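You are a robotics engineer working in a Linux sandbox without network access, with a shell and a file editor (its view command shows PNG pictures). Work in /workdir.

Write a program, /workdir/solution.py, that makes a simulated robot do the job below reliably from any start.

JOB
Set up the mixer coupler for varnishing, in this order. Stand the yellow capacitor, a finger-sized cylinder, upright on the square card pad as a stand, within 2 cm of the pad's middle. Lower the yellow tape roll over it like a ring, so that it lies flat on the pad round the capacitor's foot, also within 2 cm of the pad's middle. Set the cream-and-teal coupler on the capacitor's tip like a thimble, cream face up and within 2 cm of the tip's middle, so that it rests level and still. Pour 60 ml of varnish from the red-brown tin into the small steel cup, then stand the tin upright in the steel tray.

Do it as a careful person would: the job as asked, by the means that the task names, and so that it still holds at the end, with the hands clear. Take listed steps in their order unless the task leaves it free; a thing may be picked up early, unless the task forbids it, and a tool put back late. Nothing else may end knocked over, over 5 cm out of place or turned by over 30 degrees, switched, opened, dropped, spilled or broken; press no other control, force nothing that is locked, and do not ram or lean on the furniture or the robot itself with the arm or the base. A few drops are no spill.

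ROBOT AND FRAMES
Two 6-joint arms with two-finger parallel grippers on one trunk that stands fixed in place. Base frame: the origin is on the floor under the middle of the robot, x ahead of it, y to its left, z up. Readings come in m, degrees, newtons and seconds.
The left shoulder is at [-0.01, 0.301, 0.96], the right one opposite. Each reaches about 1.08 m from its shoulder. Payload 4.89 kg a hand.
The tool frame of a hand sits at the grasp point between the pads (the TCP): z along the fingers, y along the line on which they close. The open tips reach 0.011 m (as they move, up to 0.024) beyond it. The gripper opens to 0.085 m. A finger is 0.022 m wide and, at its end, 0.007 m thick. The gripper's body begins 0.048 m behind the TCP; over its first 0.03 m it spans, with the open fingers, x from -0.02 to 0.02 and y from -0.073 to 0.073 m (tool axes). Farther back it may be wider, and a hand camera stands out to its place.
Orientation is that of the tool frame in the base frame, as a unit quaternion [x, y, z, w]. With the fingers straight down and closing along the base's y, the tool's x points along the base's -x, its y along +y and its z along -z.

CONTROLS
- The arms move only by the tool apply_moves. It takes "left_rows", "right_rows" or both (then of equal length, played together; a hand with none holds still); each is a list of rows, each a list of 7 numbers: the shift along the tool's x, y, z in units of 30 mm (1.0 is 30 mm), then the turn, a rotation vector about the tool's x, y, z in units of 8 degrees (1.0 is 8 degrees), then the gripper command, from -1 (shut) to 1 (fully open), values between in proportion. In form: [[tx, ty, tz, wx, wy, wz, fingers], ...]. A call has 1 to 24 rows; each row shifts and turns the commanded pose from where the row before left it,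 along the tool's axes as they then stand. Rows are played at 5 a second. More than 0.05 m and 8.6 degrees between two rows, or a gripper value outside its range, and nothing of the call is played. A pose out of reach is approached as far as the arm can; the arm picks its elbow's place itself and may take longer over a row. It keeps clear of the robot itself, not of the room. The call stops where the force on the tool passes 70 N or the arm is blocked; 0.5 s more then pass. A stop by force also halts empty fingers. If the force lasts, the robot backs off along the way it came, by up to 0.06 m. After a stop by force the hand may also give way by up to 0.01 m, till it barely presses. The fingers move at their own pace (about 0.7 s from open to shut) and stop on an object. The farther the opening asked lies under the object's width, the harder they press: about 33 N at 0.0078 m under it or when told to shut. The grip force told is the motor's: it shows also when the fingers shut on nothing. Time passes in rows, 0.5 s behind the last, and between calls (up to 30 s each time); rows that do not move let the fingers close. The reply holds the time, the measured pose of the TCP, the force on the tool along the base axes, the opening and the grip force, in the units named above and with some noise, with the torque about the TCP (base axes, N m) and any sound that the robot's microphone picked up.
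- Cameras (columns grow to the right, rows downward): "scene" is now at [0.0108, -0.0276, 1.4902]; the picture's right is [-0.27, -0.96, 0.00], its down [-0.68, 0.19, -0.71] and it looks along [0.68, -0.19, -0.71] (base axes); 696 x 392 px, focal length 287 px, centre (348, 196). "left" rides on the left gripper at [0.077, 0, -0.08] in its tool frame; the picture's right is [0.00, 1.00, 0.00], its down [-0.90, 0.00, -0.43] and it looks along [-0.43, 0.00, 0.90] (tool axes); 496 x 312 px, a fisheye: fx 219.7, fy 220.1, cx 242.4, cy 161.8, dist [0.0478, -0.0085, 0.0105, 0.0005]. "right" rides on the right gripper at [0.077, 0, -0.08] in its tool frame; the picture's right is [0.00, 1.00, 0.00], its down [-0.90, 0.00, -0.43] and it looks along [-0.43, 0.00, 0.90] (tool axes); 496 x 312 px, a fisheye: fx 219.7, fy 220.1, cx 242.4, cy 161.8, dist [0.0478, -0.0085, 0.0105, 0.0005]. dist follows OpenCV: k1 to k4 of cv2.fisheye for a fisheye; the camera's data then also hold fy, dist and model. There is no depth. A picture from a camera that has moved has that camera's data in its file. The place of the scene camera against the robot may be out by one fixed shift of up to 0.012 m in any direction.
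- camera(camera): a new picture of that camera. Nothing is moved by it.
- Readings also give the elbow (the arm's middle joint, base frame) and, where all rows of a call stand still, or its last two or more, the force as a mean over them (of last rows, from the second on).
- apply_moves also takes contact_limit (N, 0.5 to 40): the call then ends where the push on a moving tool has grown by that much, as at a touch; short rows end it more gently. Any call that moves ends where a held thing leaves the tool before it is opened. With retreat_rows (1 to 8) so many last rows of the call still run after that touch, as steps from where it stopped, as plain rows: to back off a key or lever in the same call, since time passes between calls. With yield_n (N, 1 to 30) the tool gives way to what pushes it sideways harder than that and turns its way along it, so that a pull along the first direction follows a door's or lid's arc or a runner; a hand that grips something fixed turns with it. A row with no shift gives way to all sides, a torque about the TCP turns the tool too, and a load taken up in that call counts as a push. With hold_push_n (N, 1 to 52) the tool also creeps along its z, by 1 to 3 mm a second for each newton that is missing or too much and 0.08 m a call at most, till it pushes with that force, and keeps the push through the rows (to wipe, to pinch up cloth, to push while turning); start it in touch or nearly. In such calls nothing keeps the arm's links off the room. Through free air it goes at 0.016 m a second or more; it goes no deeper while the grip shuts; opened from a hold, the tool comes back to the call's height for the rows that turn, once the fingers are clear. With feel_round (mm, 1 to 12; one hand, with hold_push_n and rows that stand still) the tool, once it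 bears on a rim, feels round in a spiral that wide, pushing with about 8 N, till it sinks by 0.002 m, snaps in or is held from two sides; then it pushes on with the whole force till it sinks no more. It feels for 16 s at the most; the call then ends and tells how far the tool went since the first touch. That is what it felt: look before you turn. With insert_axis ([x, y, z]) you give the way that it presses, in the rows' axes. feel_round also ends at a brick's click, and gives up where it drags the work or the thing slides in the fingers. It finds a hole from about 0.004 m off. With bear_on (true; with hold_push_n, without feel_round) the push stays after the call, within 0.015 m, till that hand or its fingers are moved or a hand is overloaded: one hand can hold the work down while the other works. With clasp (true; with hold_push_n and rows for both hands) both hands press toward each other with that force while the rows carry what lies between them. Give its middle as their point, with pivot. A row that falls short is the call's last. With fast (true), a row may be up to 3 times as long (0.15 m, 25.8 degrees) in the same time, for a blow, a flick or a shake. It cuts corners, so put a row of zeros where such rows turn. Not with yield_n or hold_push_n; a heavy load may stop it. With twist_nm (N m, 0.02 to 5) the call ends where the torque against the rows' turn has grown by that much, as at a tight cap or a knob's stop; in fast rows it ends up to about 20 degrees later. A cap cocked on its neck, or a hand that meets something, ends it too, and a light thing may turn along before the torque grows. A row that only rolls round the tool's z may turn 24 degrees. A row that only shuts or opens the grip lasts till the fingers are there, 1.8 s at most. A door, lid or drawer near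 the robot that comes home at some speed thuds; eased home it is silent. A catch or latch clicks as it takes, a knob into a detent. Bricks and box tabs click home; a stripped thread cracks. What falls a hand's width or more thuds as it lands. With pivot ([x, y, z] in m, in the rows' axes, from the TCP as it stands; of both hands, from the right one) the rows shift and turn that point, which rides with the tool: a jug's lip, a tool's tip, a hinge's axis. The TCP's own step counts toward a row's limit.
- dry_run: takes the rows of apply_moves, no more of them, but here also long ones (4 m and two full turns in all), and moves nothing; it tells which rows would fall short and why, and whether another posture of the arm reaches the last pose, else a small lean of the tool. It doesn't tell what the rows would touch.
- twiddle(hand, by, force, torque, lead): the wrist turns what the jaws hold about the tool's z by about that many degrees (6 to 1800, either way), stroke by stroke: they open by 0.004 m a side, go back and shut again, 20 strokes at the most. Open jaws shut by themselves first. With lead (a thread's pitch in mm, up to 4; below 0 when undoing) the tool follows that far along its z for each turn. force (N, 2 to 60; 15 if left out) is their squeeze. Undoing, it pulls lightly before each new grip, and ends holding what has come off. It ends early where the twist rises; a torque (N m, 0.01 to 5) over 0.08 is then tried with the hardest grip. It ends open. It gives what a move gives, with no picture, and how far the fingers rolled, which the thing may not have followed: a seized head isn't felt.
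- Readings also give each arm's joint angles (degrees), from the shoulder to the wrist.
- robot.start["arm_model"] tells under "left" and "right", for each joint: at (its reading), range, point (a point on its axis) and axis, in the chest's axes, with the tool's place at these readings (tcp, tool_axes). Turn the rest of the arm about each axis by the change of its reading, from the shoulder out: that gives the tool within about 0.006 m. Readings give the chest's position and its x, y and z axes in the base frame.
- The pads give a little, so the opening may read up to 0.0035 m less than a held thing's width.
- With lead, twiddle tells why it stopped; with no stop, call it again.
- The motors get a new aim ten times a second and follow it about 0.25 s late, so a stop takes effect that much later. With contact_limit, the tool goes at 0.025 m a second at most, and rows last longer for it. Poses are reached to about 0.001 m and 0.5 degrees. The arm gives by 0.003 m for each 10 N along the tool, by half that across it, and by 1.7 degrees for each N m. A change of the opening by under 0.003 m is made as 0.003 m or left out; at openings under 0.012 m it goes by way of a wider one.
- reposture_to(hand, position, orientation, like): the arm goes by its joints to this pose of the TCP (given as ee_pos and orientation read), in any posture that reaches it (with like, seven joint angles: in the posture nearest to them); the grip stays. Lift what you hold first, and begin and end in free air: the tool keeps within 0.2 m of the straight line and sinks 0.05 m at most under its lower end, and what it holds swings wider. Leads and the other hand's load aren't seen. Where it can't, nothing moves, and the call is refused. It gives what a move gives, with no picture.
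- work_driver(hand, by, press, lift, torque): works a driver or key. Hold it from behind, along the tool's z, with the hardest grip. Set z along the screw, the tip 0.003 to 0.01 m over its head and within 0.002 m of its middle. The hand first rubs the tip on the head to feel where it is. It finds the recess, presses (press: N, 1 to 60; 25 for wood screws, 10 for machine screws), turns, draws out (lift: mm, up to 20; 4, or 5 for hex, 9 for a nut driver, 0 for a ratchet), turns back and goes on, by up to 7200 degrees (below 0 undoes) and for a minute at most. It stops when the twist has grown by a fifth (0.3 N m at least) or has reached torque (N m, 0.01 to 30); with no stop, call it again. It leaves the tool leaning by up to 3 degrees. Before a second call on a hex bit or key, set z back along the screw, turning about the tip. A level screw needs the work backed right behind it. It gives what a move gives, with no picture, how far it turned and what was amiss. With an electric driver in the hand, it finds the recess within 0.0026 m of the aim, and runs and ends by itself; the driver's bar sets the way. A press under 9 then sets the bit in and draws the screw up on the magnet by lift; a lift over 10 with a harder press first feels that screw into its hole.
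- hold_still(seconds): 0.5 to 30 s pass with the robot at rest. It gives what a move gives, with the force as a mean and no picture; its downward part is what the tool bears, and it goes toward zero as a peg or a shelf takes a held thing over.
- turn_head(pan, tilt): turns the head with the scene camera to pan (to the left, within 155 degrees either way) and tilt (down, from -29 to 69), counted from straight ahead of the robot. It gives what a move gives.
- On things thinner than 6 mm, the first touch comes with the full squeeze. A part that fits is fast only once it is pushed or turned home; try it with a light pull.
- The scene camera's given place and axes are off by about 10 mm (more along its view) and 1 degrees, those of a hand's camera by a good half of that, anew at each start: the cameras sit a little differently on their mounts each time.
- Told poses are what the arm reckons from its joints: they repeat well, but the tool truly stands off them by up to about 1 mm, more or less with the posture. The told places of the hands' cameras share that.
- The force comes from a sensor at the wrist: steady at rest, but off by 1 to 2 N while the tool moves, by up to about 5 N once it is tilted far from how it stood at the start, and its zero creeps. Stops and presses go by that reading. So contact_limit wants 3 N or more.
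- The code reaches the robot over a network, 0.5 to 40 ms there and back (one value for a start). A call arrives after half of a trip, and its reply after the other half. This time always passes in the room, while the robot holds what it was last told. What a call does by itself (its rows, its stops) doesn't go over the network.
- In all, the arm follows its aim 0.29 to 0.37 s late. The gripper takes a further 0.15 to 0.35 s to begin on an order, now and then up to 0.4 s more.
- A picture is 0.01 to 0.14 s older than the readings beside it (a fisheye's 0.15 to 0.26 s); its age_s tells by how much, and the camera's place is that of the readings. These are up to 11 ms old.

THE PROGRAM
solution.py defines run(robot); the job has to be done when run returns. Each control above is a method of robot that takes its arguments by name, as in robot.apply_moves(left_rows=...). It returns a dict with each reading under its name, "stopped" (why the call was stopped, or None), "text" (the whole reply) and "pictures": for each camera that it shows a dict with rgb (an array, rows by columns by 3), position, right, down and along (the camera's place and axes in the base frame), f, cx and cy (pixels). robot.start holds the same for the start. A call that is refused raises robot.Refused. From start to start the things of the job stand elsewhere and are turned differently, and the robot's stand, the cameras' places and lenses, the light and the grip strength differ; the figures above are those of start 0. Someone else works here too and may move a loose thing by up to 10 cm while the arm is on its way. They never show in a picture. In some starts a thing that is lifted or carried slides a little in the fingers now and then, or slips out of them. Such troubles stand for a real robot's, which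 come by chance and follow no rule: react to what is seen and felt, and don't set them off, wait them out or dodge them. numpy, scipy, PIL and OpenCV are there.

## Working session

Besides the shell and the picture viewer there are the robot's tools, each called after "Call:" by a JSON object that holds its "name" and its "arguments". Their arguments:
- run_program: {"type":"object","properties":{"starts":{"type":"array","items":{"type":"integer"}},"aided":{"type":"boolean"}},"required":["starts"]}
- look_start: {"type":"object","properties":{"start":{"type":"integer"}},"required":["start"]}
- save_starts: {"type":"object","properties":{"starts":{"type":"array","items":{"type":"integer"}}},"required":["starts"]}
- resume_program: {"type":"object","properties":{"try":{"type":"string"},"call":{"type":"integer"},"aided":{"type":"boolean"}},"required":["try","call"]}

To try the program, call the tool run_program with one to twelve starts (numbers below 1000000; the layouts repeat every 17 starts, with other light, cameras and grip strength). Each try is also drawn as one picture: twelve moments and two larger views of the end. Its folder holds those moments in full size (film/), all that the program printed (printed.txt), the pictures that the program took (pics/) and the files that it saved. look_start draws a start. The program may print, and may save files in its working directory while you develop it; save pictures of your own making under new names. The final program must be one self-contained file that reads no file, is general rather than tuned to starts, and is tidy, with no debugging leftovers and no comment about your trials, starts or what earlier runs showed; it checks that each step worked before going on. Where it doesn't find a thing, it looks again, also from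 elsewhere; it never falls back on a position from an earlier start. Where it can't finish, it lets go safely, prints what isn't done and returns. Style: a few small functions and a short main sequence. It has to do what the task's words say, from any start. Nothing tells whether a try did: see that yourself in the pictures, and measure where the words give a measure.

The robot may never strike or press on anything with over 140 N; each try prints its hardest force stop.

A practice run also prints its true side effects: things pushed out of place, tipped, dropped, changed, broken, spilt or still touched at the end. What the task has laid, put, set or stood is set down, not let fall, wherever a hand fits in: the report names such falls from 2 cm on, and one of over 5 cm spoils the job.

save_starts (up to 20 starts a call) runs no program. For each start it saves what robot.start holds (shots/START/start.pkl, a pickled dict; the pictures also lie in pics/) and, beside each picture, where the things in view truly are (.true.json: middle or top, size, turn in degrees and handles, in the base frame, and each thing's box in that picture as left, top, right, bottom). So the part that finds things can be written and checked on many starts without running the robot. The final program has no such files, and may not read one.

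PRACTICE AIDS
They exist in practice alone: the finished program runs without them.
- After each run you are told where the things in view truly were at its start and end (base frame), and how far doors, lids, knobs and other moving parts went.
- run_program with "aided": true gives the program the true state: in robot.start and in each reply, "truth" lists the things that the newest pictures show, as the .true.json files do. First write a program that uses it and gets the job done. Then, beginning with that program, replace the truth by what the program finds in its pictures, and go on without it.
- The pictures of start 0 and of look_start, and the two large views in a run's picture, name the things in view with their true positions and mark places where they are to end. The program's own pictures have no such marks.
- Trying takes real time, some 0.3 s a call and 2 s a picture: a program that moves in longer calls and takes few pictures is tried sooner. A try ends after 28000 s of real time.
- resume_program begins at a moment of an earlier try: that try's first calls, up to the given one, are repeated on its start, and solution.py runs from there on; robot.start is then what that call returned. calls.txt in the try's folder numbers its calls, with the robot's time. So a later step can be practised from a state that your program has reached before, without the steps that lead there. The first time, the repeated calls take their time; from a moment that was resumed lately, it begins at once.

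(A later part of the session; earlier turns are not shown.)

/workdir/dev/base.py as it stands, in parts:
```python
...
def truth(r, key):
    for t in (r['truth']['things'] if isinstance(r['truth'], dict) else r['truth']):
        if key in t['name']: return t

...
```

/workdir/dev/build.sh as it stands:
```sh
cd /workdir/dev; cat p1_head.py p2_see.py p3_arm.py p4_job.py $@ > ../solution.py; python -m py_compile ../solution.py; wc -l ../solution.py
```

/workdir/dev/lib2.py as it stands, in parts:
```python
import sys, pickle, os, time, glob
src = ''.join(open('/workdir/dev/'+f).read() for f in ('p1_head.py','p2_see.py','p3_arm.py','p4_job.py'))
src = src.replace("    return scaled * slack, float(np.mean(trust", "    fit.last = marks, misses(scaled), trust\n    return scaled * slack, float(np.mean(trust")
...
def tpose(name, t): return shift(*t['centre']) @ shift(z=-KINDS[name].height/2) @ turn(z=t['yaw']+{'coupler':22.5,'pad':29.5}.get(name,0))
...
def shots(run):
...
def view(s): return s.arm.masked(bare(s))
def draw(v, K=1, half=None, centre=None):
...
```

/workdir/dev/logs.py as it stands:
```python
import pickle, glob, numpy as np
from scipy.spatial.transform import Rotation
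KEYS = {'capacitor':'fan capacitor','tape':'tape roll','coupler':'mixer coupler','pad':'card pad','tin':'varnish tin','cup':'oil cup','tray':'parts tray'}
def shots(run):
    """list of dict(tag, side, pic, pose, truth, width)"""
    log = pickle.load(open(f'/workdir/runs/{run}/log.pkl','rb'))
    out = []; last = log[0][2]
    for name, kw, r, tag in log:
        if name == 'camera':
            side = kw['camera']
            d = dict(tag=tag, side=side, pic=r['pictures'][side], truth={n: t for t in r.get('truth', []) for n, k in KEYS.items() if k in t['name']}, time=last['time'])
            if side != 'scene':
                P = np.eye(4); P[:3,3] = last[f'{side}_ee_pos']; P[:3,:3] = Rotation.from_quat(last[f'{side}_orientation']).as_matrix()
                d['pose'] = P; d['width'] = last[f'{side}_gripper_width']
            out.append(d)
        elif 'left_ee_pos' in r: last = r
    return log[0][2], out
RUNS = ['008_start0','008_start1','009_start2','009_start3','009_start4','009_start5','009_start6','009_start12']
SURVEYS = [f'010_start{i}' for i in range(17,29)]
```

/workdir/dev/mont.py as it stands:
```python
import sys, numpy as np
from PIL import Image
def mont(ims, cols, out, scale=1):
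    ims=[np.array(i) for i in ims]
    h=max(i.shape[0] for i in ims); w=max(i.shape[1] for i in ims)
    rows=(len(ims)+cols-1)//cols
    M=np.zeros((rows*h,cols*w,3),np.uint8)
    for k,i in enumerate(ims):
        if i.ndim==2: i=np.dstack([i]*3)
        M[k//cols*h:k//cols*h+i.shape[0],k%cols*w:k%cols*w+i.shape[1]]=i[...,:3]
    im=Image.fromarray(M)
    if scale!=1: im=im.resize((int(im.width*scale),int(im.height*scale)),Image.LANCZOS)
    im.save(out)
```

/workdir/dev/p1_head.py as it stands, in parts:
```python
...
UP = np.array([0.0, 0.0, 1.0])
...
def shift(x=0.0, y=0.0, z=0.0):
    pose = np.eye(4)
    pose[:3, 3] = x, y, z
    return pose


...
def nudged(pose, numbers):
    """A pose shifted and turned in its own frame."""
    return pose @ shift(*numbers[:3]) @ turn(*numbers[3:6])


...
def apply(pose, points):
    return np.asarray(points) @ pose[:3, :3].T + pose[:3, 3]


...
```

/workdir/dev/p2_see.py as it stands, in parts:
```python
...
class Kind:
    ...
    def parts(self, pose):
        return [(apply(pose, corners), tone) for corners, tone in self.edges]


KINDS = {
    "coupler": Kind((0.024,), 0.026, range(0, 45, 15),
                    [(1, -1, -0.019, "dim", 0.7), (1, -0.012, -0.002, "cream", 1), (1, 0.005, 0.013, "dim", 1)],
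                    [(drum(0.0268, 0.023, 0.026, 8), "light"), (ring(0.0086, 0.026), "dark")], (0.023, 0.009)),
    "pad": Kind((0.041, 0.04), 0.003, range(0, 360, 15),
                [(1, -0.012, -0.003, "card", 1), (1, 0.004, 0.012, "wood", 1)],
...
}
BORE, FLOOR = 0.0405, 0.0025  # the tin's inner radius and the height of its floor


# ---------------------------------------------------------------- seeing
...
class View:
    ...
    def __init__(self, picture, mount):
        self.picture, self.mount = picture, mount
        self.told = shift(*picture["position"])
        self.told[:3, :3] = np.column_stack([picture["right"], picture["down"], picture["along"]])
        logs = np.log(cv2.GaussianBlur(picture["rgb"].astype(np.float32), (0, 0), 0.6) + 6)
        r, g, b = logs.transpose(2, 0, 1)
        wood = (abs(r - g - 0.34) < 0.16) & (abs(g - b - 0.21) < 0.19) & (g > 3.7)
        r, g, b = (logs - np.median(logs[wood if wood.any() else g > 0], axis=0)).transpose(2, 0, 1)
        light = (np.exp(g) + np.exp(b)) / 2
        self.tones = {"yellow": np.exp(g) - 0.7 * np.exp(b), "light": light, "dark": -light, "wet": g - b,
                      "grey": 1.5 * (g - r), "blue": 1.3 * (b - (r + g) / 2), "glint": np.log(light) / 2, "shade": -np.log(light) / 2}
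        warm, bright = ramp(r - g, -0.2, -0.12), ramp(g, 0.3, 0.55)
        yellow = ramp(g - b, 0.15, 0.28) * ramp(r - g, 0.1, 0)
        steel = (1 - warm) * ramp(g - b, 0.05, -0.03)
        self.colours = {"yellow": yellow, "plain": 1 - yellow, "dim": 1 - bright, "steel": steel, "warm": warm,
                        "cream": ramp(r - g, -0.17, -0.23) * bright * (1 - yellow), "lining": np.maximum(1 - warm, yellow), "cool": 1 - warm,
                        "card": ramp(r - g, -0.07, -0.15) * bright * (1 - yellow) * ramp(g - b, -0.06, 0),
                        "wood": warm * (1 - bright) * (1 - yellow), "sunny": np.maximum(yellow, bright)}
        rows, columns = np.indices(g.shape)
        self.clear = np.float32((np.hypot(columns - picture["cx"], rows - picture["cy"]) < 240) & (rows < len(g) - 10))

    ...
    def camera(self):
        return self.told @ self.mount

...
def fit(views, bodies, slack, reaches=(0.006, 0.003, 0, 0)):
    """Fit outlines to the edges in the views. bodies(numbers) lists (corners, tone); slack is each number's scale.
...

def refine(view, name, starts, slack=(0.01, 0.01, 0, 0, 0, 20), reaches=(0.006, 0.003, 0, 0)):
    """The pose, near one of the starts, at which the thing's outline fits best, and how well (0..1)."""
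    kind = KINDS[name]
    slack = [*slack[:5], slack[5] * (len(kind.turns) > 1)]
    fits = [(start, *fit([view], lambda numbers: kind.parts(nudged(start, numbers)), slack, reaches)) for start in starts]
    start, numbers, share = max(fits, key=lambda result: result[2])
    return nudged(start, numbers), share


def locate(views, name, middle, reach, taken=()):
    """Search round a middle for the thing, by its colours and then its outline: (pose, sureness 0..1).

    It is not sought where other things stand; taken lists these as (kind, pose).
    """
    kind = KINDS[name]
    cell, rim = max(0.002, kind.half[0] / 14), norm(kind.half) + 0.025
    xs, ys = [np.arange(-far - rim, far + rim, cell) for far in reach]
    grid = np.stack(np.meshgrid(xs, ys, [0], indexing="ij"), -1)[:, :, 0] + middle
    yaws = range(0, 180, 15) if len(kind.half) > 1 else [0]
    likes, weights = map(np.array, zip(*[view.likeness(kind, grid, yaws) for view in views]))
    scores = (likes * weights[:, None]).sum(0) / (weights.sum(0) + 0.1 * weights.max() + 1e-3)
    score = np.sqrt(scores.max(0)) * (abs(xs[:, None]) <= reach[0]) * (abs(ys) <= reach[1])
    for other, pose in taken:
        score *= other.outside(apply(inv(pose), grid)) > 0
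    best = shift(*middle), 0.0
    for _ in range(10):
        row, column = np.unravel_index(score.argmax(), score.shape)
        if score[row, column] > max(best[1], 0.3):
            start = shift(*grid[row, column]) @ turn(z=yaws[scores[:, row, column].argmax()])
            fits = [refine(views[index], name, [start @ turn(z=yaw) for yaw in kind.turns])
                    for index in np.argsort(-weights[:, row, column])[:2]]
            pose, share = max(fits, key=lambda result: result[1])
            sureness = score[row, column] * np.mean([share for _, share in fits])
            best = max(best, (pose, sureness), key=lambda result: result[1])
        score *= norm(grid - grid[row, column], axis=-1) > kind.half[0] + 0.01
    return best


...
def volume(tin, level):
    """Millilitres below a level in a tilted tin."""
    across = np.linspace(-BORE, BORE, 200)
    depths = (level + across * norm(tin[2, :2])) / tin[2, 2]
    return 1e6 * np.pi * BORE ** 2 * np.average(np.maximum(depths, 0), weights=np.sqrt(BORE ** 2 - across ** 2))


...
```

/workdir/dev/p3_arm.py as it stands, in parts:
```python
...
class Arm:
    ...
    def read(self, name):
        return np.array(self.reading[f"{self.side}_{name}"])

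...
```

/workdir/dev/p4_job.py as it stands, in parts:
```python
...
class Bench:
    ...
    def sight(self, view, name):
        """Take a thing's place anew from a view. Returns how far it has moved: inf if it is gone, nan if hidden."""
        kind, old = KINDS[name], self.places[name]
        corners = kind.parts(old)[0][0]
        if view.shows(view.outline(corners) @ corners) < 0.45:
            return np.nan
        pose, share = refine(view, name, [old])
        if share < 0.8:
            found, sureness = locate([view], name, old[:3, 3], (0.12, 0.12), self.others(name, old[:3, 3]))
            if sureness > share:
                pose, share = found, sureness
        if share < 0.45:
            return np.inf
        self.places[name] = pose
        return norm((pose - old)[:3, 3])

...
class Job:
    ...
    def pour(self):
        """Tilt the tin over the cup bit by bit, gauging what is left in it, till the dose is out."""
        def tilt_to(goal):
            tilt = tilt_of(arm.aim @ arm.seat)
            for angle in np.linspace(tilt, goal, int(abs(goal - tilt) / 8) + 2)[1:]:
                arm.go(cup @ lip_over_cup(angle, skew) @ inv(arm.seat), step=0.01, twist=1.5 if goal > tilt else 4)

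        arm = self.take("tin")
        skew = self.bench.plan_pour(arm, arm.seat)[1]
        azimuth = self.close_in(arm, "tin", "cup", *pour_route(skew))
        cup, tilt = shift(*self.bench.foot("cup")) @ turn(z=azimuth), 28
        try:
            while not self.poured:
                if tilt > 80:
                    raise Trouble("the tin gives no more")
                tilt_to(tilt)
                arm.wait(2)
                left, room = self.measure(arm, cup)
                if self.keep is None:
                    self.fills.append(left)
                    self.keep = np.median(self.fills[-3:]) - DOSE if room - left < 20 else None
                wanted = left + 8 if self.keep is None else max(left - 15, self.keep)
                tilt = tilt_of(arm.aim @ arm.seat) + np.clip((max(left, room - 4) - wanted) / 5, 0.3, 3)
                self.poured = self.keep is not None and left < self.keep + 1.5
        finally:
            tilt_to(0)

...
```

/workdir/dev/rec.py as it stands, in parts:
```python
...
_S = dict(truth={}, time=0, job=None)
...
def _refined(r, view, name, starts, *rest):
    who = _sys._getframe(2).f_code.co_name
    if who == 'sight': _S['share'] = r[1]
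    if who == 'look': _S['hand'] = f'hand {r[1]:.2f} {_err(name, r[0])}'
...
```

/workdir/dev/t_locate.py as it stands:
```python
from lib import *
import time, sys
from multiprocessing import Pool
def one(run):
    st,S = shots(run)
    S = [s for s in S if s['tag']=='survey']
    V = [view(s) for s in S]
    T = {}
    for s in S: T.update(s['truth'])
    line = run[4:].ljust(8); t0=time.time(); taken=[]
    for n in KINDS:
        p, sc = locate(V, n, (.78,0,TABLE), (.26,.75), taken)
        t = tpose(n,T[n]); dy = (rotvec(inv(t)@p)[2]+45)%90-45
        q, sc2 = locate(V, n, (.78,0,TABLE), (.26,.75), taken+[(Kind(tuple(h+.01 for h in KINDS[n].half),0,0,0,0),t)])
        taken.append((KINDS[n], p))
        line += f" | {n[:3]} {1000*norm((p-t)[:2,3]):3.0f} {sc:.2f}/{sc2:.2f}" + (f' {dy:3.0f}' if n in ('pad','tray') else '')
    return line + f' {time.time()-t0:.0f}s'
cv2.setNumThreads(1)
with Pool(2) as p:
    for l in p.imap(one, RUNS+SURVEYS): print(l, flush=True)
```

Call:
{"name": "run_program", "arguments": {"starts": [0,3,6,14,9,10], "aided": true}}

```text
start 0: the program ran to its end; ended at 196 s after 119 calls; force stops 0; side effects: spilled 66 ml or g; varnish tin is still touched; something was spilt; picture: runs/013_start0/film.png
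truly, at the start (base frame, m): 2.25 microfarad fan capacitor middle [0.61, -0.41, 0.786], turned 39.0 degrees; corrugated card pad middle [0.776, -0.351, 0.761], turned 131.0 degrees; insulating tape roll middle [0.746, -0.56, 0.769], turned -71.0 degrees; mixer coupler middle [0.863, -0.516, 0.773], turned 132.0 degrees; varnish tin middle [0.781, -0.103, 0.792], turned -75.0 degrees; steel oil cup middle [0.63, -0.288, 0.783], turned 37.0 degrees; steel parts tray middle [0.746, 0.281, 0.777], turned -66.0 degrees
truly, at the end (base frame, m): 2.25 microfarad fan capacitor middle [0.61, -0.41, 0.786], turned 39.0 degrees; corrugated card pad middle [0.776, -0.351, 0.761], turned 131.0 degrees; mixer coupler middle [0.863, -0.516, 0.773], turned 132.0 degrees; varnish tin middle [0.786, -0.152, 0.872], turned -76.0 degrees; steel oil cup middle [0.63, -0.288, 0.783], turned 37.0 degrees; steel parts tray middle [0.746, 0.281, 0.777], turned -66.0 degrees; test probe middle [0.868, -0.216, 0.763], turned 0.0 degrees; test probe middle [0.888, -0.223, 0.763], turned 0.0 degrees; test lead middle [0.988, -0.16, 0.788]; slot paper offcut middle [0.968, -0.091, 0.76], its own corners [[0.948, -0.08, 0.76], [0.976, -0.112, 0.76], [0.988, -0.101, 0.76], [0.96, -0.07, 0.76]], 100% lying open; test lead middle [0.998, -0.169, 0.79]; slot paper offcut middle [0.971, -0.053, 0.76], its own corners [[0.957, -0.039, 0.76], [0.968, -0.073, 0.76], [0.985, -0.068, 0.76], [0.974, -0.033, 0.76]], 100% lying open; charging cable middle [0.956, 0.006, 0.789]; sound bar middle [1.022, -0.054, 0.785], turned -82.0 degrees; sound bar power key middle [1.041, -0.073, 0.81], slid to -0.0 (shut 0.0, open 0.002); stator shaft middle [0.984, -0.34, 0.806], slid to 0.0 (shut 0.0, open 0.01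)
truly, parts that move: stator shaft slides from 0 (shut) to 10 (open) mm: 0 at the start, 0 to 0 on the way, 0 at the end; sound bar power key slides from 0 (shut) to 2 (open) mm: -0 at the start, -0 to -0 on the way, -0 at the end
Done [145.8 145.6 147.7 146.1] 86.07689113145489

start 3: the program ran to its end; ended at 213 s after 127 calls; force stops 0; side effects: spilled 66 ml or g; varnish tin is still touched; something was spilt; picture: runs/013_start3/film.png
truly, at the start (base frame, m): 2.25 microfarad fan capacitor middle [0.742, -0.223, 0.786], turned 22.0 degrees; corrugated card pad middle [0.759, 0.047, 0.761], turned 7.0 degrees; insulating tape roll middle [0.761, -0.306, 0.769], turned -8.0 degrees; mixer coupler middle [0.867, 0.064, 0.773], turned 46.0 degrees; varnish tin middle [0.714, 0.303, 0.792], turned 90.0 degrees; steel oil cup middle [0.834, 0.377, 0.783], turned -21.0 degrees; steel parts tray middle [0.863, 0.603, 0.777], turned 137.0 degrees
truly, at the end (base frame, m): 2.25 microfarad fan capacitor middle [0.742, -0.223, 0.786], turned 22.0 degrees; corrugated card pad middle [0.759, 0.047, 0.761], turned 7.0 degrees; insulating tape roll middle [0.761, -0.306, 0.769], turned -8.0 degrees; mixer coupler middle [0.867, 0.064, 0.773], turned 46.0 degrees; varnish tin middle [0.678, 0.264, 0.871], turned 86.0 degrees; steel oil cup middle [0.834, 0.377, 0.783], turned -21.0 degrees; steel parts tray middle [0.863, 0.603, 0.777], turned 137.0 degrees; spare black lead middle [0.985, 0.257, 0.762]; screw packet middle [1.025, 0.3, 0.768], turned -65.0 degrees; charging cable middle [1.006, 0.106, 0.789]; slot paper offcut middle [1.021, 0.047, 0.76], its own corners [[1.007, 0.061, 0.76], [1.018, 0.027, 0.76], [1.035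, 0.032, 0.76], [1.024, 0.066, 0.76]], 100% lying open; slot paper offcut middle [1.018, 0.009, 0.76], its own corners [[0.998, 0.019, 0.76], [1.026, -0.012, 0.76], [1.038, -0.001, 0.76], [1.01, 0.03, 0.76]], 100% lying open; mobile phone middle [1.1, 0.138, 0.814], turned -107.0 degrees
truly, parts that move: stator shaft slides from 0 (shut) to 10 (open) mm: 0 at the start, 0 to 0 on the way, 0 at the end
Done [130.8 134.5 131.4 135.3 134.2] 74.21869518256213

start 6: the program ran to its end; ended at 215 s after 131 calls; force stops 0; side effects: spilled 66 ml or g; varnish tin is still touched; something was spilt; picture: runs/013_start6/film.png
truly, at the start (base frame, m): 2.25 microfarad fan capacitor middle [0.695, -0.307, 0.786], turned -131.0 degrees; corrugated card pad middle [0.665, 0.02, 0.761], turned -86.0 degrees; insulating tape roll middle [0.651, -0.215, 0.769], turned 7.0 degrees; mixer coupler middle [0.716, -0.142, 0.773], turned -171.0 degrees; varnish tin middle [0.59, 0.228, 0.792], turned 171.0 degrees; steel oil cup middle [0.689, 0.237, 0.783], turned 86.0 degrees; steel parts tray middle [0.738, 0.472, 0.777], turned 155.0 degrees
truly, at the end (base frame, m): 2.25 microfarad fan capacitor middle [0.695, -0.307, 0.786], turned -131.0 degrees; corrugated card pad middle [0.665, 0.02, 0.761], turned -86.0 degrees; insulating tape roll middle [0.651, -0.215, 0.769], turned 7.0 degrees; mixer coupler middle [0.716, -0.142, 0.773], turned -171.0 degrees; varnish tin middle [0.56, 0.186, 0.87], turned 170.0 degrees; steel oil cup middle [0.689, 0.237, 0.783], turned 86.0 degrees; steel parts tray middle [0.738, 0.472, 0.777], turned 155.0 degrees; spare black lead middle [0.885, 0.207, 0.762]; charging cable plug middle [0.919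, 0.112, 0.814], turned -107.0 degrees; charging cable middle [0.906, 0.056, 0.789]; screw packet middle [0.925, 0.25, 0.768], turned -65.0 degrees; slot paper offcut middle [0.921, -0.003, 0.76], its own corners [[0.907, 0.011, 0.76], [0.918, -0.023, 0.76], [0.935, -0.018, 0.76], [0.924, 0.016, 0.76]], 100% lying open; slot paper offcut middle [0.918, -0.041, 0.76], its own corners [[0.898, -0.031, 0.76], [0.926, -0.062, 0.76], [0.938, -0.051, 0.76], [0.91, -0.02, 0.76]], 100% lying open; test probe middle [0.818, -0.166, 0.763], turned 0.0 degrees
truly, parts that move: stator shaft slides from 0 (shut) to 10 (open) mm: 0 at the start, 0 to 0 on the way, 0 at the end; blue motor shaft turns from 0 (shut) to 360 (open) degrees: -0 at the start, -0 to -0 on the way, -0 at the end
Done [130.  121.8 122.4 121.  121.1 121.3] 61.147915850130715

start 14: the program ran to its end; ended at 210 s after 128 calls; force stops 0; side effects: spilled 66 ml or g; varnish tin is still touched; something was spilt; picture: runs/013_start14/film.png
truly, at the start (base frame, m): 2.25 microfarad fan capacitor middle [0.727, -0.261, 0.786], turned -72.0 degrees; corrugated card pad middle [0.741, -0.067, 0.761], turned 3.0 degrees; insulating tape roll middle [0.889, -0.319, 0.769], turned -123.0 degrees; mixer coupler middle [0.67, -0.173, 0.773], turned -128.0 degrees; varnish tin middle [0.682, 0.17, 0.792], turned -167.0 degrees; steel oil cup middle [0.817, 0.197, 0.783], turned -169.0 degrees; steel parts tray middle [0.727, 0.525, 0.777], turned -23.0 degrees; test probe middle [0.918, -0.166, 0.763], turned 0.0 degrees; test probe middle [0.938, -0.173, 0.763], turned 0.0 degrees; stator shaft middle [1.034, -0.29, 0.806], slid to 0.0 (shut 0.0, open 0.01)
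truly, at the end (base frame, m): 2.25 microfarad fan capacitor middle [0.727, -0.261, 0.786], turned -72.0 degrees; corrugated card pad middle [0.741, -0.067, 0.761], turned 3.0 degrees; insulating tape roll middle [0.889, -0.319, 0.769], turned -123.0 degrees; mixer coupler middle [0.67, -0.173, 0.773], turned -128.0 degrees; varnish tin middle [0.638, 0.134, 0.87], turned -166.0 degrees; steel oil cup middle [0.817, 0.197, 0.783], turned -169.0 degrees; steel parts tray middle [0.727, 0.525, 0.777], turned -23.0 degrees; spare black lead middle [0.985, 0.207, 0.762]; charging cable middle [1.006, 0.056, 0.789]; screw packet middle [1.025, 0.25, 0.768], turned -65.0 degrees; test probe middle [0.918, -0.166, 0.763], turned 0.0 degrees; test probe middle [0.938, -0.173, 0.763], turned 0.0 degrees
truly, parts that move: stator shaft slides from 0 (shut) to 10 (open) mm: 0 at the start, 0 to 0 on the way, 0 at the end
Done [130.2 130.7 129.3 131.2 131.7 130.5] 71.17461745449327

start 9: the program ran to its end; ended at 202 s after 124 calls; force stops 0; side effects: spilled 64 ml or g; varnish tin is still touched; something was spilt; picture: runs/013_start9/film.png
truly, at the start (base frame, m): 2.25 microfarad fan capacitor middle [0.83, -0.567, 0.786], turned -98.0 degrees; corrugated card pad middle [0.764, -0.267, 0.761], turned 82.0 degrees; insulating tape roll middle [0.676, -0.547, 0.769], turned -78.0 degrees; mixer coupler middle [0.603, -0.533, 0.773], turned 5.0 degrees; varnish tin middle [0.699, 0.091, 0.792], turned -171.0 degrees; steel oil cup middle [0.575, 0.082, 0.783], turned 173.0 degrees; steel parts tray middle [0.682, 0.338, 0.777], turned -121.0 degrees
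truly, at the end (base frame, m): 2.25 microfarad fan capacitor middle [0.83, -0.567, 0.786], turned -98.0 degrees; corrugated card pad middle [0.764, -0.267, 0.761], turned 82.0 degrees; insulating tape roll middle [0.676, -0.547, 0.769], turned -78.0 degrees; mixer coupler middle [0.603, -0.533, 0.773], turned 5.0 degrees; varnish tin middle [0.66, 0.047, 0.871], turned -176.0 degrees; steel oil cup middle [0.575, 0.082, 0.783], turned 173.0 degrees; steel parts tray middle [0.682, 0.338, 0.777], turned -121.0 degrees; test probe middle [0.818, -0.116, 0.763], turned 0.0 degrees; test probe middle [0.838, -0.123, 0.763], turned 0.0 degrees; charging cable middle [0.906, 0.106, 0.789]; slot paper offcut middle [0.918, 0.009, 0.76], its own corners [[0.898, 0.02, 0.76], [0.926, -0.012, 0.76], [0.938, -0.001, 0.76], [0.91, 0.03, 0.76]], 100% lying open; slot paper offcut middle [0.921, 0.047, 0.76], its own corners [[0.907, 0.061, 0.76], [0.918, 0.027, 0.76], [0.935, 0.032, 0.76], [0.924, 0.067, 0.76]], 100% lying open; charging cable plug middle [0.919, 0.163, 0.814], turned -107.0 degrees; test lead middle [0.938, -0.06, 0.788]; test lead middle [0.948, -0.069, 0.79]; sound bar middle [0.972, 0.046, 0.785], turned -82.0 degrees
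truly, parts that move: stator shaft slides from 0 (shut) to 10 (open) mm: 0 at the start, 0 to 0 on the way, 0 at the end; blue motor shaft turns from 0 (shut) to 360 (open) degrees: -0 at the start, -0 to -0 on the way, -0 at the end; sound bar power key slides from 0 (shut) to 2 (open) mm: -0 at the start, -0 to -0 on the way, -0 at the end
Done [148.  149.8 150.  149.4] 89.82137443041728

start 10: the program ran to its end; ended at 135 s after 85 calls; force stops 0; side effects: none; picture: runs/013_start10/film.png
truly, at the start (base frame, m): 2.25 microfarad fan capacitor middle [0.791, -0.528, 0.786], turned -116.0 degrees; corrugated card pad middle [0.653, -0.087, 0.761], turned 98.0 degrees; insulating tape roll middle [0.631, -0.496, 0.769], turned -169.0 degrees; mixer coupler middle [0.768, -0.46, 0.773], turned -145.0 degrees; varnish tin middle [0.874, 0.231, 0.792], turned 7.0 degrees; steel oil cup middle [0.621, 0.06, 0.783], turned -48.0 degrees; steel parts tray middle [0.678, 0.478, 0.777], turned -151.0 degrees
truly, at the end (base frame, m): 2.25 microfarad fan capacitor middle [0.791, -0.528, 0.786], turned -116.0 degrees; corrugated card pad middle [0.653, -0.087, 0.761], turned 98.0 degrees; insulating tape roll middle [0.631, -0.496, 0.769], turned -169.0 degrees; mixer coupler middle [0.768, -0.46, 0.773], turned -145.0 degrees; varnish tin middle [0.874, 0.231, 0.792], turned 7.0 degrees; steel oil cup middle [0.621, 0.06, 0.783], turned -48.0 degrees; steel parts tray middle [0.678, 0.478, 0.777], turned -151.0 degrees; spare black lead middle [0.935, 0.207, 0.762]; screw packet middle [0.975, 0.25, 0.768], turned -65.0 degrees; charging cable plug middle [0.969, 0.113, 0.814], turned -107.0 degrees; charging cable middle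 [0.956, 0.056, 0.789]; mobile phone middle [1.05, 0.088, 0.814], turned -107.0 degrees; steel mixer jar middle [1.154, 0.278, 0.951], turned -90.0 degrees; slot paper offcut middle [0.971, -0.003, 0.76], its own corners [[0.957, 0.011, 0.76], [0.968, -0.023, 0.76], [0.985, -0.018, 0.76], [0.974, 0.017, 0.76]], 100% lying open; spares carton middle [1.152, 0.262, 0.825], turned -90.0 degrees; sound bar middle [1.022, -0.004, 0.785], turned -82.0 degrees
truly, parts that move: stator shaft slides from 0 (shut) to 10 (open) mm: 0 at the start, 0 to 0 on the way, 0 at the end; blue motor shaft turns from 0 (shut) to 360 (open) degrees: -0 at the start, -0 to -0 on the way, -0 at the end; sound bar power key slides from 0 (shut) to 2 (open) mm: -0 at the start, -0 to -0 on the way, -0 at the end
Traceback (most recent call last):
  File "solution.py", line 955, in run
    _job_run(rec)
    ~~~~~~~~^^^^^
  File "solution.py", line 969, in _job_run
    arm = job.take('tin')
  File "solution.py", line 751, in take
    self.calibrate(arm, name)
    ~~~~~~~~~~~~~~^^^^^^^^^^^
  File "solution.py", line 701, in calibrate
    self.bench.lose(name)
    ~~~~~~~~~~~~~~~^^^^^^
  File "solution.py", line 579, in lose
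    raise Trouble(f"the {name} is not where it was")
<run_path>.Trouble: the tin is not where it was
```

```bash
cd /workdir/runs && for s in 0 3 6 14 9; do echo $s $(grep gauge 013_start$s/out.txt | awk '{printf "%s/%s@%s ", $4,$6,$10}'); done; tail -22 013_start10/out.txt
```

```text
0 105.3/302.8@5.3 119.4/318.3@1.0 116.7/320.3@0.5 124.5/301.5@5.6 145.8/208.6@28.5 145.6/198.8@30.6 147.7/184.1@33.5 146.1/164.8@37.0 147.2/153.4@39.0 141.5/135.8@42.0 126.0/123.3@44.4 109.6/107.7@47.5 96.0/92.8@50.8 87.2/85.5@52.5 84.0/198.9@30.5 84.4/176.9@34.8 85.1/149.3@39.7
3 116.1/309.0@3.6 97.7/316.9@1.4 100.3/319.6@0.7 98.6/321.4@0.2 130.8/210.5@28.1 134.5/197.3@30.9 131.4/181.4@34.0 135.3/164.0@37.1 134.2/151.2@39.3 133.5/134.9@42.2 124.8/119.4@45.1 109.1/104.4@48.2 94.3/91.7@51.0 80.0/80.3@53.8 76.2/76.3@54.9 74.0/75.3@55.1 80.2/204.3@29.4 72.5/174.3@35.3 72.8/148.0@39.9
6 95.8/316.3@1.6 96.1/319.7@0.7 90.4/320.5@0.4 89.6/320.2@0.5 130.0/214.9@27.2 121.8/200.0@30.3 122.4/187.9@32.7 121.0/173.9@35.4 121.1/155.2@38.6 121.3/138.5@41.6 120.3/123.1@44.4 107.5/107.7@47.5 95.4/94.4@50.4 81.7/81.9@53.4 69.1/69.9@56.6 64.4/64.5@58.2 60.7/62.7@58.7 66.9/202.1@29.9 65.8/177.6@34.7 59.4/148.5@39.8
14 126.3/319.0@0.8 104.5/313.7@2.3 104.2/320.0@0.6 108.0/320.7@0.4 130.2/212.5@27.7 130.7/198.7@30.6 129.3/179.5@34.3 131.2/171.8@35.7 131.7/156.6@38.4 130.5/144.4@40.5 128.0/127.2@43.6 113.3/110.8@46.9 97.3/96.8@49.9 84.4/85.3@52.6 75.1/74.1@55.5 71.5/70.9@56.3 80.7/203.8@29.5 80.0/176.5@34.9 69.1/149.2@39.7
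9 111.7/320.5@0.4 143.3/313.7@2.3 118.0/313.7@2.3 125.2/318.7@0.9 148.0/202.9@29.7 149.8/196.7@31.0 150.0/180.9@34.1 149.4/167.5@36.5 149.9/153.7@38.9 141.2/137.8@41.7 126.3/122.0@44.6 110.8/108.0@47.4 94.3/93.1@50.7 92.9/90.4@51.4 90.0/89.1@51.7 100.7/198.7@30.6 89.6/178.6@34.5 91.1/145.5@40.3
 22    26 locate coupler 10 0.93 err [2, -1, 0] tilt 0
 22    26 locate pad 10 0.76 err [2, 0, 0] tilt 0
 22    26 locate tray 10 0.63 err [0, 5, 0] tilt 0
 22    26 locate tape 10 0.8 err [1, -2, 0] tilt 0
 22    26 locate capacitor 10 0.87 err [3, -2, 0] tilt 0
 22    26 locate tin 10 0.4 err [10, 5, 0] tilt 0
 22    26 locate cup 10 0.57 err [3, 5, -1] tilt 0
 44    71 locate tin 20 0.35 err [8, 8, 0] tilt 0
 66   102 locate tin 30 0.38 err [2, 8, 0] tilt 0
 69   112 sight calibrate:tin<take:tin tin moved 2.7 share 0.47 err [2, 5, 0] tilt 0 
 71   117 sight calibrate:tin<take:tin tin moved 4.7 share 0.51 err [2, 0, 0] tilt 0 
 73   118 sight calibrate:tin<take:tin tin moved inf share 0.34 err [2, 0, 0] tilt 0 
 75   123 sight calibrate:tin<take:tin tin moved inf share 0.38 err [2, 0, 0] tilt 0 
 77   125 sight calibrate:tin<take:tin tin moved 4.5 share 0.53 err [-2, 3, 0] tilt 0 
 79   127 sight calibrate:tin<take:tin tin moved 4.3 share 0.49 err [3, 3, 0] tilt 0 
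 81   132 sight calibrate:tin<take:tin tin moved inf share 0.41 err [3, 3, 0] tilt 0 
 83   134 sight calibrate:tin<take:tin tin moved inf share 0.39 err [3, 3, 0] tilt 0 
 85   135 sight calibrate:tin<take:tin tin moved inf share 0.43 err [3, 3, 0] tilt 0 
```

```bash
cd /workdir/runs && for r in 004_start14 005_start14 006_start14; do echo $r; ls $r | tr '\n' ' '; head -c 900 $r/printed.txt; echo; done; cd ../dev; cat > t_v.py <<'E'
from lib2 import *
S = shots('013_start10')
ims=[]
for i in (69,71,73,75,79,85):
    s=S[i]; v=view(s); p,sh=refine(v,'tin',[tpose('tin',s.truth['tin'])]); print(sh)
    ims.append(draw(v,3,80))
mont(ims,3,'/tmp/m.png',1)
E
python t_v.py
```

```text
004_start14
calls.txt film film.png log.pkl pics printed.txt solution.py tin 4.9 [0.6822 0.2475 0.8698] 0.0851 0.1 [0.2 0.2 0.1] [-0.03  0.01 -0.03] {'centre': [0.682, 0.17, 0.792], 'yaw': -167.0, 'tilt': 0, 'foot_top_z': [0.76, 0.825]}
tin 6.0 [0.6822 0.2902 0.8707] 0.0851 0.1 [ 0.2 -1.   0.1] [ 0.13  0.02 -0.01] {'centre': [0.682, 0.17, 0.792], 'yaw': -167.0, 'tilt': 0, 'foot_top_z': [0.76, 0.825]}
cup 7.5 [0.8168 0.2737 0.87  ] 0.0851 0.1 [-0.1  0.1 -0.3] [-0.07 -0.03 -0.03] {'centre': [0.682, 0.17, 0.792], 'yaw': -167.0, 'tilt': 0, 'foot_top_z': [0.76, 0.825]}
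cup 8.6 [0.8164 0.3177 0.8703] 0.0851 0.0 [ 0.1 -0.3  0.4] [ 0.03 -0.01 -0.02] {'centre': [0.682, 0.17, 0.792], 'yaw': -167.0, 'tilt': 0, 'foot_top_z': [0.76, 0.825]}
over 14.2 [0.6825 0.1706 0.8838] 0.0851 0.1 [-1.4  2.5  0.9] [-0.13 -0.15  0.09] {'centre': [0.682, 0.17, 0.792], 'yaw': -167.0, 'tilt': 0, 'foot_top_z': [0.76, 0.825]}
time: 14.2
left_ee_pos: [0.6825, 0.1706, 0.8838]
left_orientation:
005_start14
calls.txt film film.png log.pkl pics printed.txt solution.py 0 58.7 [0.6816 0.1708 0.8847] 0.0818 19.7 [-1.5  2.6 -1.4] [[0.682, 0.17, 0.873], -167.0, 0]
5 61.5 [0.6821 0.1702 0.8845] 0.0818 19.9 [-0.8  2.3 -1.1] [[0.682, 0.171, 0.872], -167.0, 5]
10 64.2 [0.6821 0.17   0.885 ] 0.0818 19.7 [-0.7  2.  -1.6] [[0.682, 0.172, 0.873], -167.0, 10]
15 67.0 [0.6821 0.1699 0.8847] 0.0818 20.0 [-0.4  1.7 -1.3] [[0.682, 0.173, 0.873], -167.0, 15]
20 70.0 [0.6818 0.1702 0.8846] 0.0818 19.6 [-0.1  1.5 -1.4] [[0.682, 0.174, 0.873], -168.0, 20]
25 72.7 [0.6816 0.1703 0.8847] 0.0818 19.9 [-0.5  1.2 -1.2] [[0.682, 0.175, 0.874], -168.0, 25]
30 75.5 [0.6823 0.1701 0.8846] 0.0818 19.7 [-0.1  0.8 -1.9] [[0.683, 0.176, 0.874], -169.0, 30]
35 78.3 [0.6821 0.1701 0.885 ] 0.0818 19.4 [-0.1  0.3 -1.9] [[0.682, 0.177, 0.875], -169.0, 35]
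40 81.0 [0.6819 0.1704 0.8846] 0.0818 19.7 [ 0.  -0.3 -1.7] [[0.682, 0.178, 0.875], -170.0, 40]
30 84.2 [0.6819 0.1706 0.8846] 0.0818 19.
006_start14
calls.txt film film.png log.pkl pics printed.txt solution.py start 56.8 [0.6816 0.1708 0.8847] 0.0818 19.8 [-1.8  2.3 -1.5] [[0.682, 0.17, 0.873], -167.0, 0]
0 61.2 [0.8168 0.2497 0.8608] 0.0818 19.3 [-1.4  2.3 -1.1] [[0.817, 0.249, 0.849], -167.0, 0]
tilt 40 66.9 [0.8175 0.2541 0.853 ] 0.0818 19.6 [ 0.2  0.6 -1.6] [[0.818, 0.261, 0.843], -170.0, 40]
tilt 40 70.5 [0.8175 0.2541 0.853 ] 0.0818 20.0 [ 0.3  0.5 -1.5] [[0.818, 0.261, 0.843], -170.0, 40]
tilt 43 71.9 [0.8176 0.2537 0.8527] 0.0818 19.7 [ 0.   0.8 -1.8] [[0.818, 0.261, 0.843], -170.0, 43]
tilt 43 75.4 [0.8176 0.2535 0.8522] 0.0818 19.8 [ 0.3  0.4 -1.8] [[0.818, 0.261, 0.843], -170.0, 43]
tilt 46 76.9 [0.8176 0.2529 0.8521] 0.0818 20.1 [ 0.   0.  -1.9] [[0.818, 0.261, 0.843], -171.0, 46]
tilt 46 80.4 [0.8176 0.2528 0.8522] 0.0818 19.5 [ 0.   0.1 -1.7] [[0.818, 0.261, 0.843], -171.0, 46]
tilt 49 81.9 [0.8171 0.2522 0.852 ] 0.0818 19.8 [ 0.3  0.1 -1.4] [[0.817, 0.261, 0.844], -171.0, 49]
ti
0.48611873388290405
0.3820585012435913
0.3209593892097473
0.35304123163223267
0.4924587309360504
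0.359375
```

View /tmp/m.png

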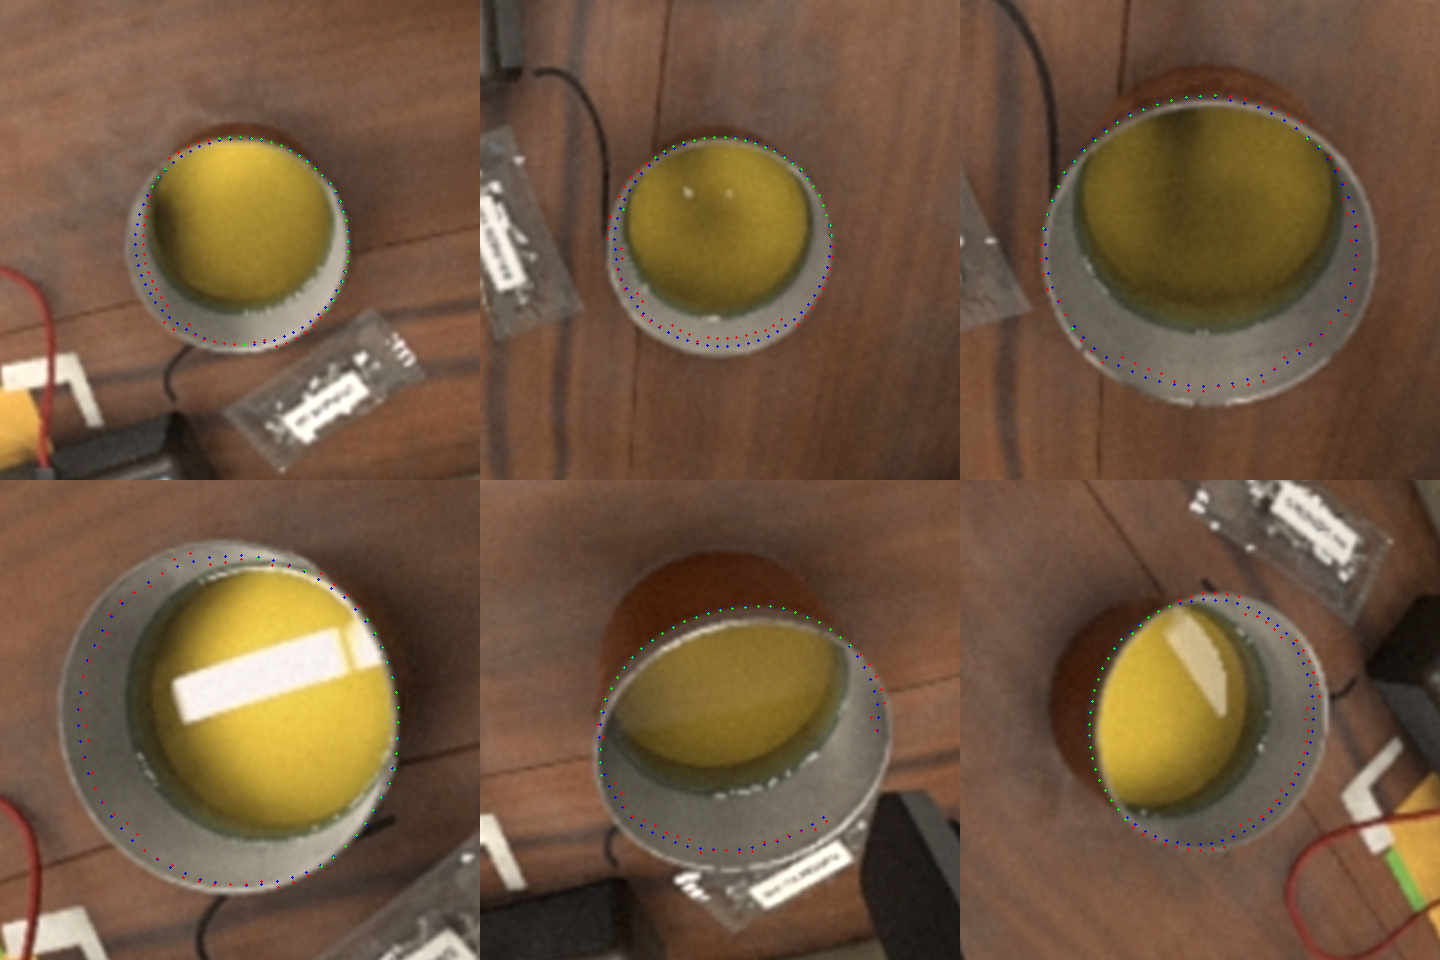

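```bash
cd /workdir/runs && grep -o '^tilt [0-9]*\|^[a-z]* ' 006_start14/printed.txt | uniq | tr '\n' ' '; tail -3 006_start14/printed.txt | cut -c1-300; echo; cut -c1-12 005_start14/printed.txt | tr '\n' '|'; tail -25 005_start14/solution.py
```

```text
start  tilt 40 tilt 43 tilt 46 tilt 49 tilt 52 tilt 55 tilt 58 tilt 61 tilt 64 tilt 67 tilt 70 wait  stopped  down  left  cup  cup 151.3 [0.8172 0.2367 0.8604] 0.0851 0.1 [0.5 0.2 0.1] [[0.729, 0.525, 0.796], -167.0, 0]
cup 152.6 [0.8177 0.2277 0.8601] 0.0851 0.1 [ 0.   1.4 -0.1] [[0.729, 0.525, 0.796], -167.0, 0]
cup 154.1 [0.8177 0.198  0.8605] 0.0851 0.0 [-1.5  3.   0.7] [[0.729, 0.525, 0.796], -167.0, 0]

0 58.7 [0.68|5 61.5 [0.68|10 64.2 [0.6|15 67.0 [0.6|20 70.0 [0.6|25 72.7 [0.6|30 75.5 [0.6|35 78.3 [0.6|40 81.0 [0.6|30 84.2 [0.6|20 87.4 [0.6|10 90.6 [0.6|0 94.0 [0.68|        r = s.robot.camera(camera=s.side)
        return r['pictures'][s.side]
def truth(r, key):
    for t in (r['truth']['things'] if isinstance(r['truth'], dict) else r['truth']):
        if key in t['name']: return t

UP = np.array([0,0,1.])
def frame(az, tip):
    """tool x toward azimuth az when straight down; tipped toward it by tip degrees"""
    return rz(az) @ rot([0,1,0], tip) @ np.diag([1.,-1,-1])
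def run(robot):
    st = {'r': robot.start}
    L, R = Arm(robot, 'left', st), Arm(robot, 'right', st)
    L.grip = -1
    log = []
    def show(k, w=1):
        if w:
            r = robot.hold_still(seconds=w); st['r'] = r
        r = robot.camera(camera='left'); t = truth(r, 'varnish')
        log.append((k, r['pictures']['left'], L.p, L.R, t))
        print(k, st['r']['time'], L.p, L.get('gripper_width'), L.get('grip_force'), L.get('contact_force'), t and [t[a] for a in ('centre','yaw','tilt')])
    st['r'] = robot.hold_still(seconds=0.5); L.cp, L.cR = L.p, L.R
    for th in [0,5,10,15,20,25,30,35,40,30,20,10,0]:
        L.go(L.cp, frame(-90, th-45), turn=2); show(th)
    pickle.dump(log, open('log.pkl','wb'))
```

```bash
cd /workdir/dev && python - <<'E'
s=open('p2_see.py').read()
a=s.index('def refine('); b=s.index('def locate(')
s=s[:a]+'''def refine(view, name, starts, slack, reaches):
    """The pose, near one of the starts, at which the thing's outline fits best, and how well (0..1)."""
    fits = [(start, *fit([view], lambda numbers: KINDS[name].parts(nudged(start, numbers)), slack, reaches))
            for start in starts]
    start, numbers, share = max(fits, key=lambda result: result[2])
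    return nudged(start, numbers), share


def settle(view, name, starts):
    """Refine the place of a thing that stands at a known height, though the camera may show it too near or too far."""
    kind = KINDS[name]
    slack = (0.01, 0.01, 0.001 if view.calibrated else 0.008, 0, 0, 20 * (len(kind.turns) > 1))
    pose, share = refine(view, name, starts, slack, (0.006, 0.003, 0, 0))
    ray = apply(pose, kind.height * UP) - view.camera[:3, 3]
    return shift(*ray * (starts[0] - pose)[2, 3] / ray[2]) @ pose, share


'''+s[b:]
s=s.replace("fits = [refine(views[index], name,","fits = [settle(views[index], name,")
s=s.replace("        self.picture, self.mount = picture, mount\n","        self.picture, self.mount, self.calibrated = picture, mount, not np.array_equal(mount, np.eye(4))\n")
s=s.replace("BORE, FLOOR = 0.0405, 0.0025  # the tin's inner radius and the height of its floor\n","BORE, FLOOR = 0.0405, 0.0025  # the tin's inner radius and the height of its floor\nSECTION = 5620  # the millilitres that it takes per metre of depth\n")
s=s.replace("1e6 * np.pi * BORE ** 2 * np.average","SECTION * np.average")
open('p2_see.py','w').write(s)
s=open('p4_job.py').read()
s=s.replace("refine(view, name, [old])","settle(view, name, [old])")
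s=s.replace("- wanted) / 5, 0.3, 3)","- wanted) / 5.5, 0.3, 3)")
open('p4_job.py','w').write(s)
s=open('rec.py').read()
s=s.replace("if who == 'sight': _S['share'] = r[1]","if who == 'settle' and _sys._getframe(3).f_code.co_name == 'sight': _S['share'] = r[1]")
open('rec.py','w').write(s)
E
cat > t_v.py <<'E'
from lib2 import *
S = shots('013_start10')
for i in (69,71,73,75,77,79,81,83,85):
    s=S[i]; v=view(s); t=tpose('tin',s.truth['tin']); p,sh=settle(v,'tin',[shift(.004,.004)@t]); print(round(sh,2), np.round((p-t)[:3,3]*1000))
E
python t_v.py; sed -i "s/RUNS+SURVEYS/RUNS[5:]+SURVEYS[2:10]+['013_start10','013_start9']/; s/if s\['tag'\]=='survey'\]/if s['tag'].startswith('survey')][:10]/" t_locate.py; python t_locate.py
```

```text
1.0 [3. 2. 0.]
1.0 [-1.  1.  0.]
1.0 [-1.  4.  0.]
1.0 [-1. -4.  0.]
0.76 [2. 1. 0.]
0.88 [7. 4. 0.]
0.86 [ 0. -4.  0.]
1.0 [ 3. -0.  0.]
1.0 [ 3. -3.  0.]
start5   | cou   6 0.85/0.16 | pad   6 0.80/0.10   1 | tra   7 0.86/0.28  -1 | tap   6 0.78/0.26 | cap  12 0.77/0.24 | tin   5 0.82/0.25 | cup   8 0.84/0.36 25s
start6   | cou   6 0.91/0.37 | pad   6 0.93/0.15   0 | tra  12 0.96/0.33  -0 | tap   9 0.95/0.20 | cap   7 0.92/0.27 | tin   7 0.75/0.29 | cup   7 0.81/0.40 26s
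start12  | cou   3 0.88/0.23 | pad   4 0.88/0.00   0 | tra   8 0.95/0.28  -0 | tap   8 0.44/0.15 | cap   4 0.86/0.25 | tin   3 0.76/0.22 | cup   3 0.87/0.42 26s
start19  | cou   8 0.75/0.16 | pad   8 0.86/0.11  -0 | tra   7 0.91/0.28   0 | tap   9 0.58/0.16 | cap  11 0.84/0.27 | tin   7 0.68/0.26 | cup   6 0.86/0.33 27s
start20  | cou   5 0.70/0.00 | pad   4 0.84/0.12   0 | tra   8 0.75/0.31   0 | tap   7 0.81/0.18 | cap   7 0.88/0.30 | tin   5 0.90/0.27 | cup   6 0.84/0.46 27s
start21  | cou   8 0.86/0.15 | pad   2 0.75/0.00   1 | tra   5 0.67/0.32   0 | tap   8 0.73/0.16 | cap   8 0.82/0.44 | tin   3 0.78/0.24 | cup   1 0.77/0.39 27s
start22  | cou   3 0.87/0.15 | pad   2 0.92/0.12   1 | tra   8 0.87/0.27  -1 | tap   2 0.88/0.19 | cap   5 0.83/0.29 | tin   5 0.85/0.31 | cup   5 0.84/0.50 28s
start23  | cou   9 0.74/0.32 | pad   9 0.77/0.11  -0 | tra   7 0.93/0.34  -0 | tap  11 0.76/0.18 | cap  10 0.77/0.25 | tin   5 0.62/0.25 | cup   4 0.68/0.26 28s
start24  | cou   4 0.93/0.20 | pad   6 0.88/0.11  -1 | tra  11 0.91/0.24  -0 | tap   6 0.77/0.17 | cap   6 0.83/0.25 | tin  10 0.70/0.27 | cup   8 0.84/0.55 27s
start25  | cou   2 0.97/0.13 | pad   4 0.91/0.11   0 | tra   8 0.93/0.27   1 | tap   6 0.74/0.15 | cap   5 0.81/0.34 | tin   6 0.91/0.22 | cup   5 0.85/0.33 28s
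start26  | cou  10 0.92/0.42 | pad  14 0.88/0.16  -1 | tra   5 0.97/0.44  -1 | tap  11 0.79/0.19 | cap  15 0.88/0.63 | tin   3 0.88/0.22 | cup   4 0.74/0.51 28s
start10  | cou   3 0.93/0.17 | pad   2 0.91/0.12  -0 | tra   8 0.91/0.30   1 | tap   2 0.81/0.20 | cap   3 0.87/0.21 | tin  14 0.51/0.26 | cup   0 0.80/0.47 29s
start9   | cou   3 0.93/0.31 | pad   3 0.86/0.10  -0 | tra   9 0.99/0.47   0 | tap   3 0.86/0.22 | cap   3 0.85/0.28 | tin   8 0.86/0.30 | cup   2 0.77/0.39 26s
```

```bash
cd /workdir/dev && sh build.sh rec.py; grep -n -B6 -A3 "fell short" ../runs/012_start4/out.txt | cut -c1-150; python - <<'E'
import pickle
log=pickle.load(open('/workdir/runs/012_start4/log.pkl','rb'))
import re
n=[int(l.split()[0]) for l in open('/workdir/runs/012_start4/out.txt') if l.split()[0].isdigit()]
for i,(name,kw,r,tag) in enumerate(log):
    if name=='apply_moves' and ('short' in r['text'] or 'reach' in r['text']): print(i,tag,r['text'][:900])
E
```

```text
969 ../solution.py
122-340   550 width 79.9
123-341   552 plan left tin tray [ 0. 80.]
124-343   555 sight close_in:tray:tin<put:tin tray moved inf share 0.36 err [-2, 0, 0] tilt 0 hand 0.92 err [-1, 1, -1] tilt 0
125-Trouble: the tray is not where it was
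126-347   567 touch, left 4.8
127-372   603 locate tray 10 0.36 err [-1, 0, 0] tilt 0
128:Trouble: the right arm was stopped: the arm fell short
129-409   662 locate tray 10 0.38 err [-2, 0, 0] tilt 0
130-431   694 locate tray 20 0.36 err [-2, 0, 0] tilt 0
131-453   728 locate tray 30 0.41 err [-2, 1, 0] tilt 0
```

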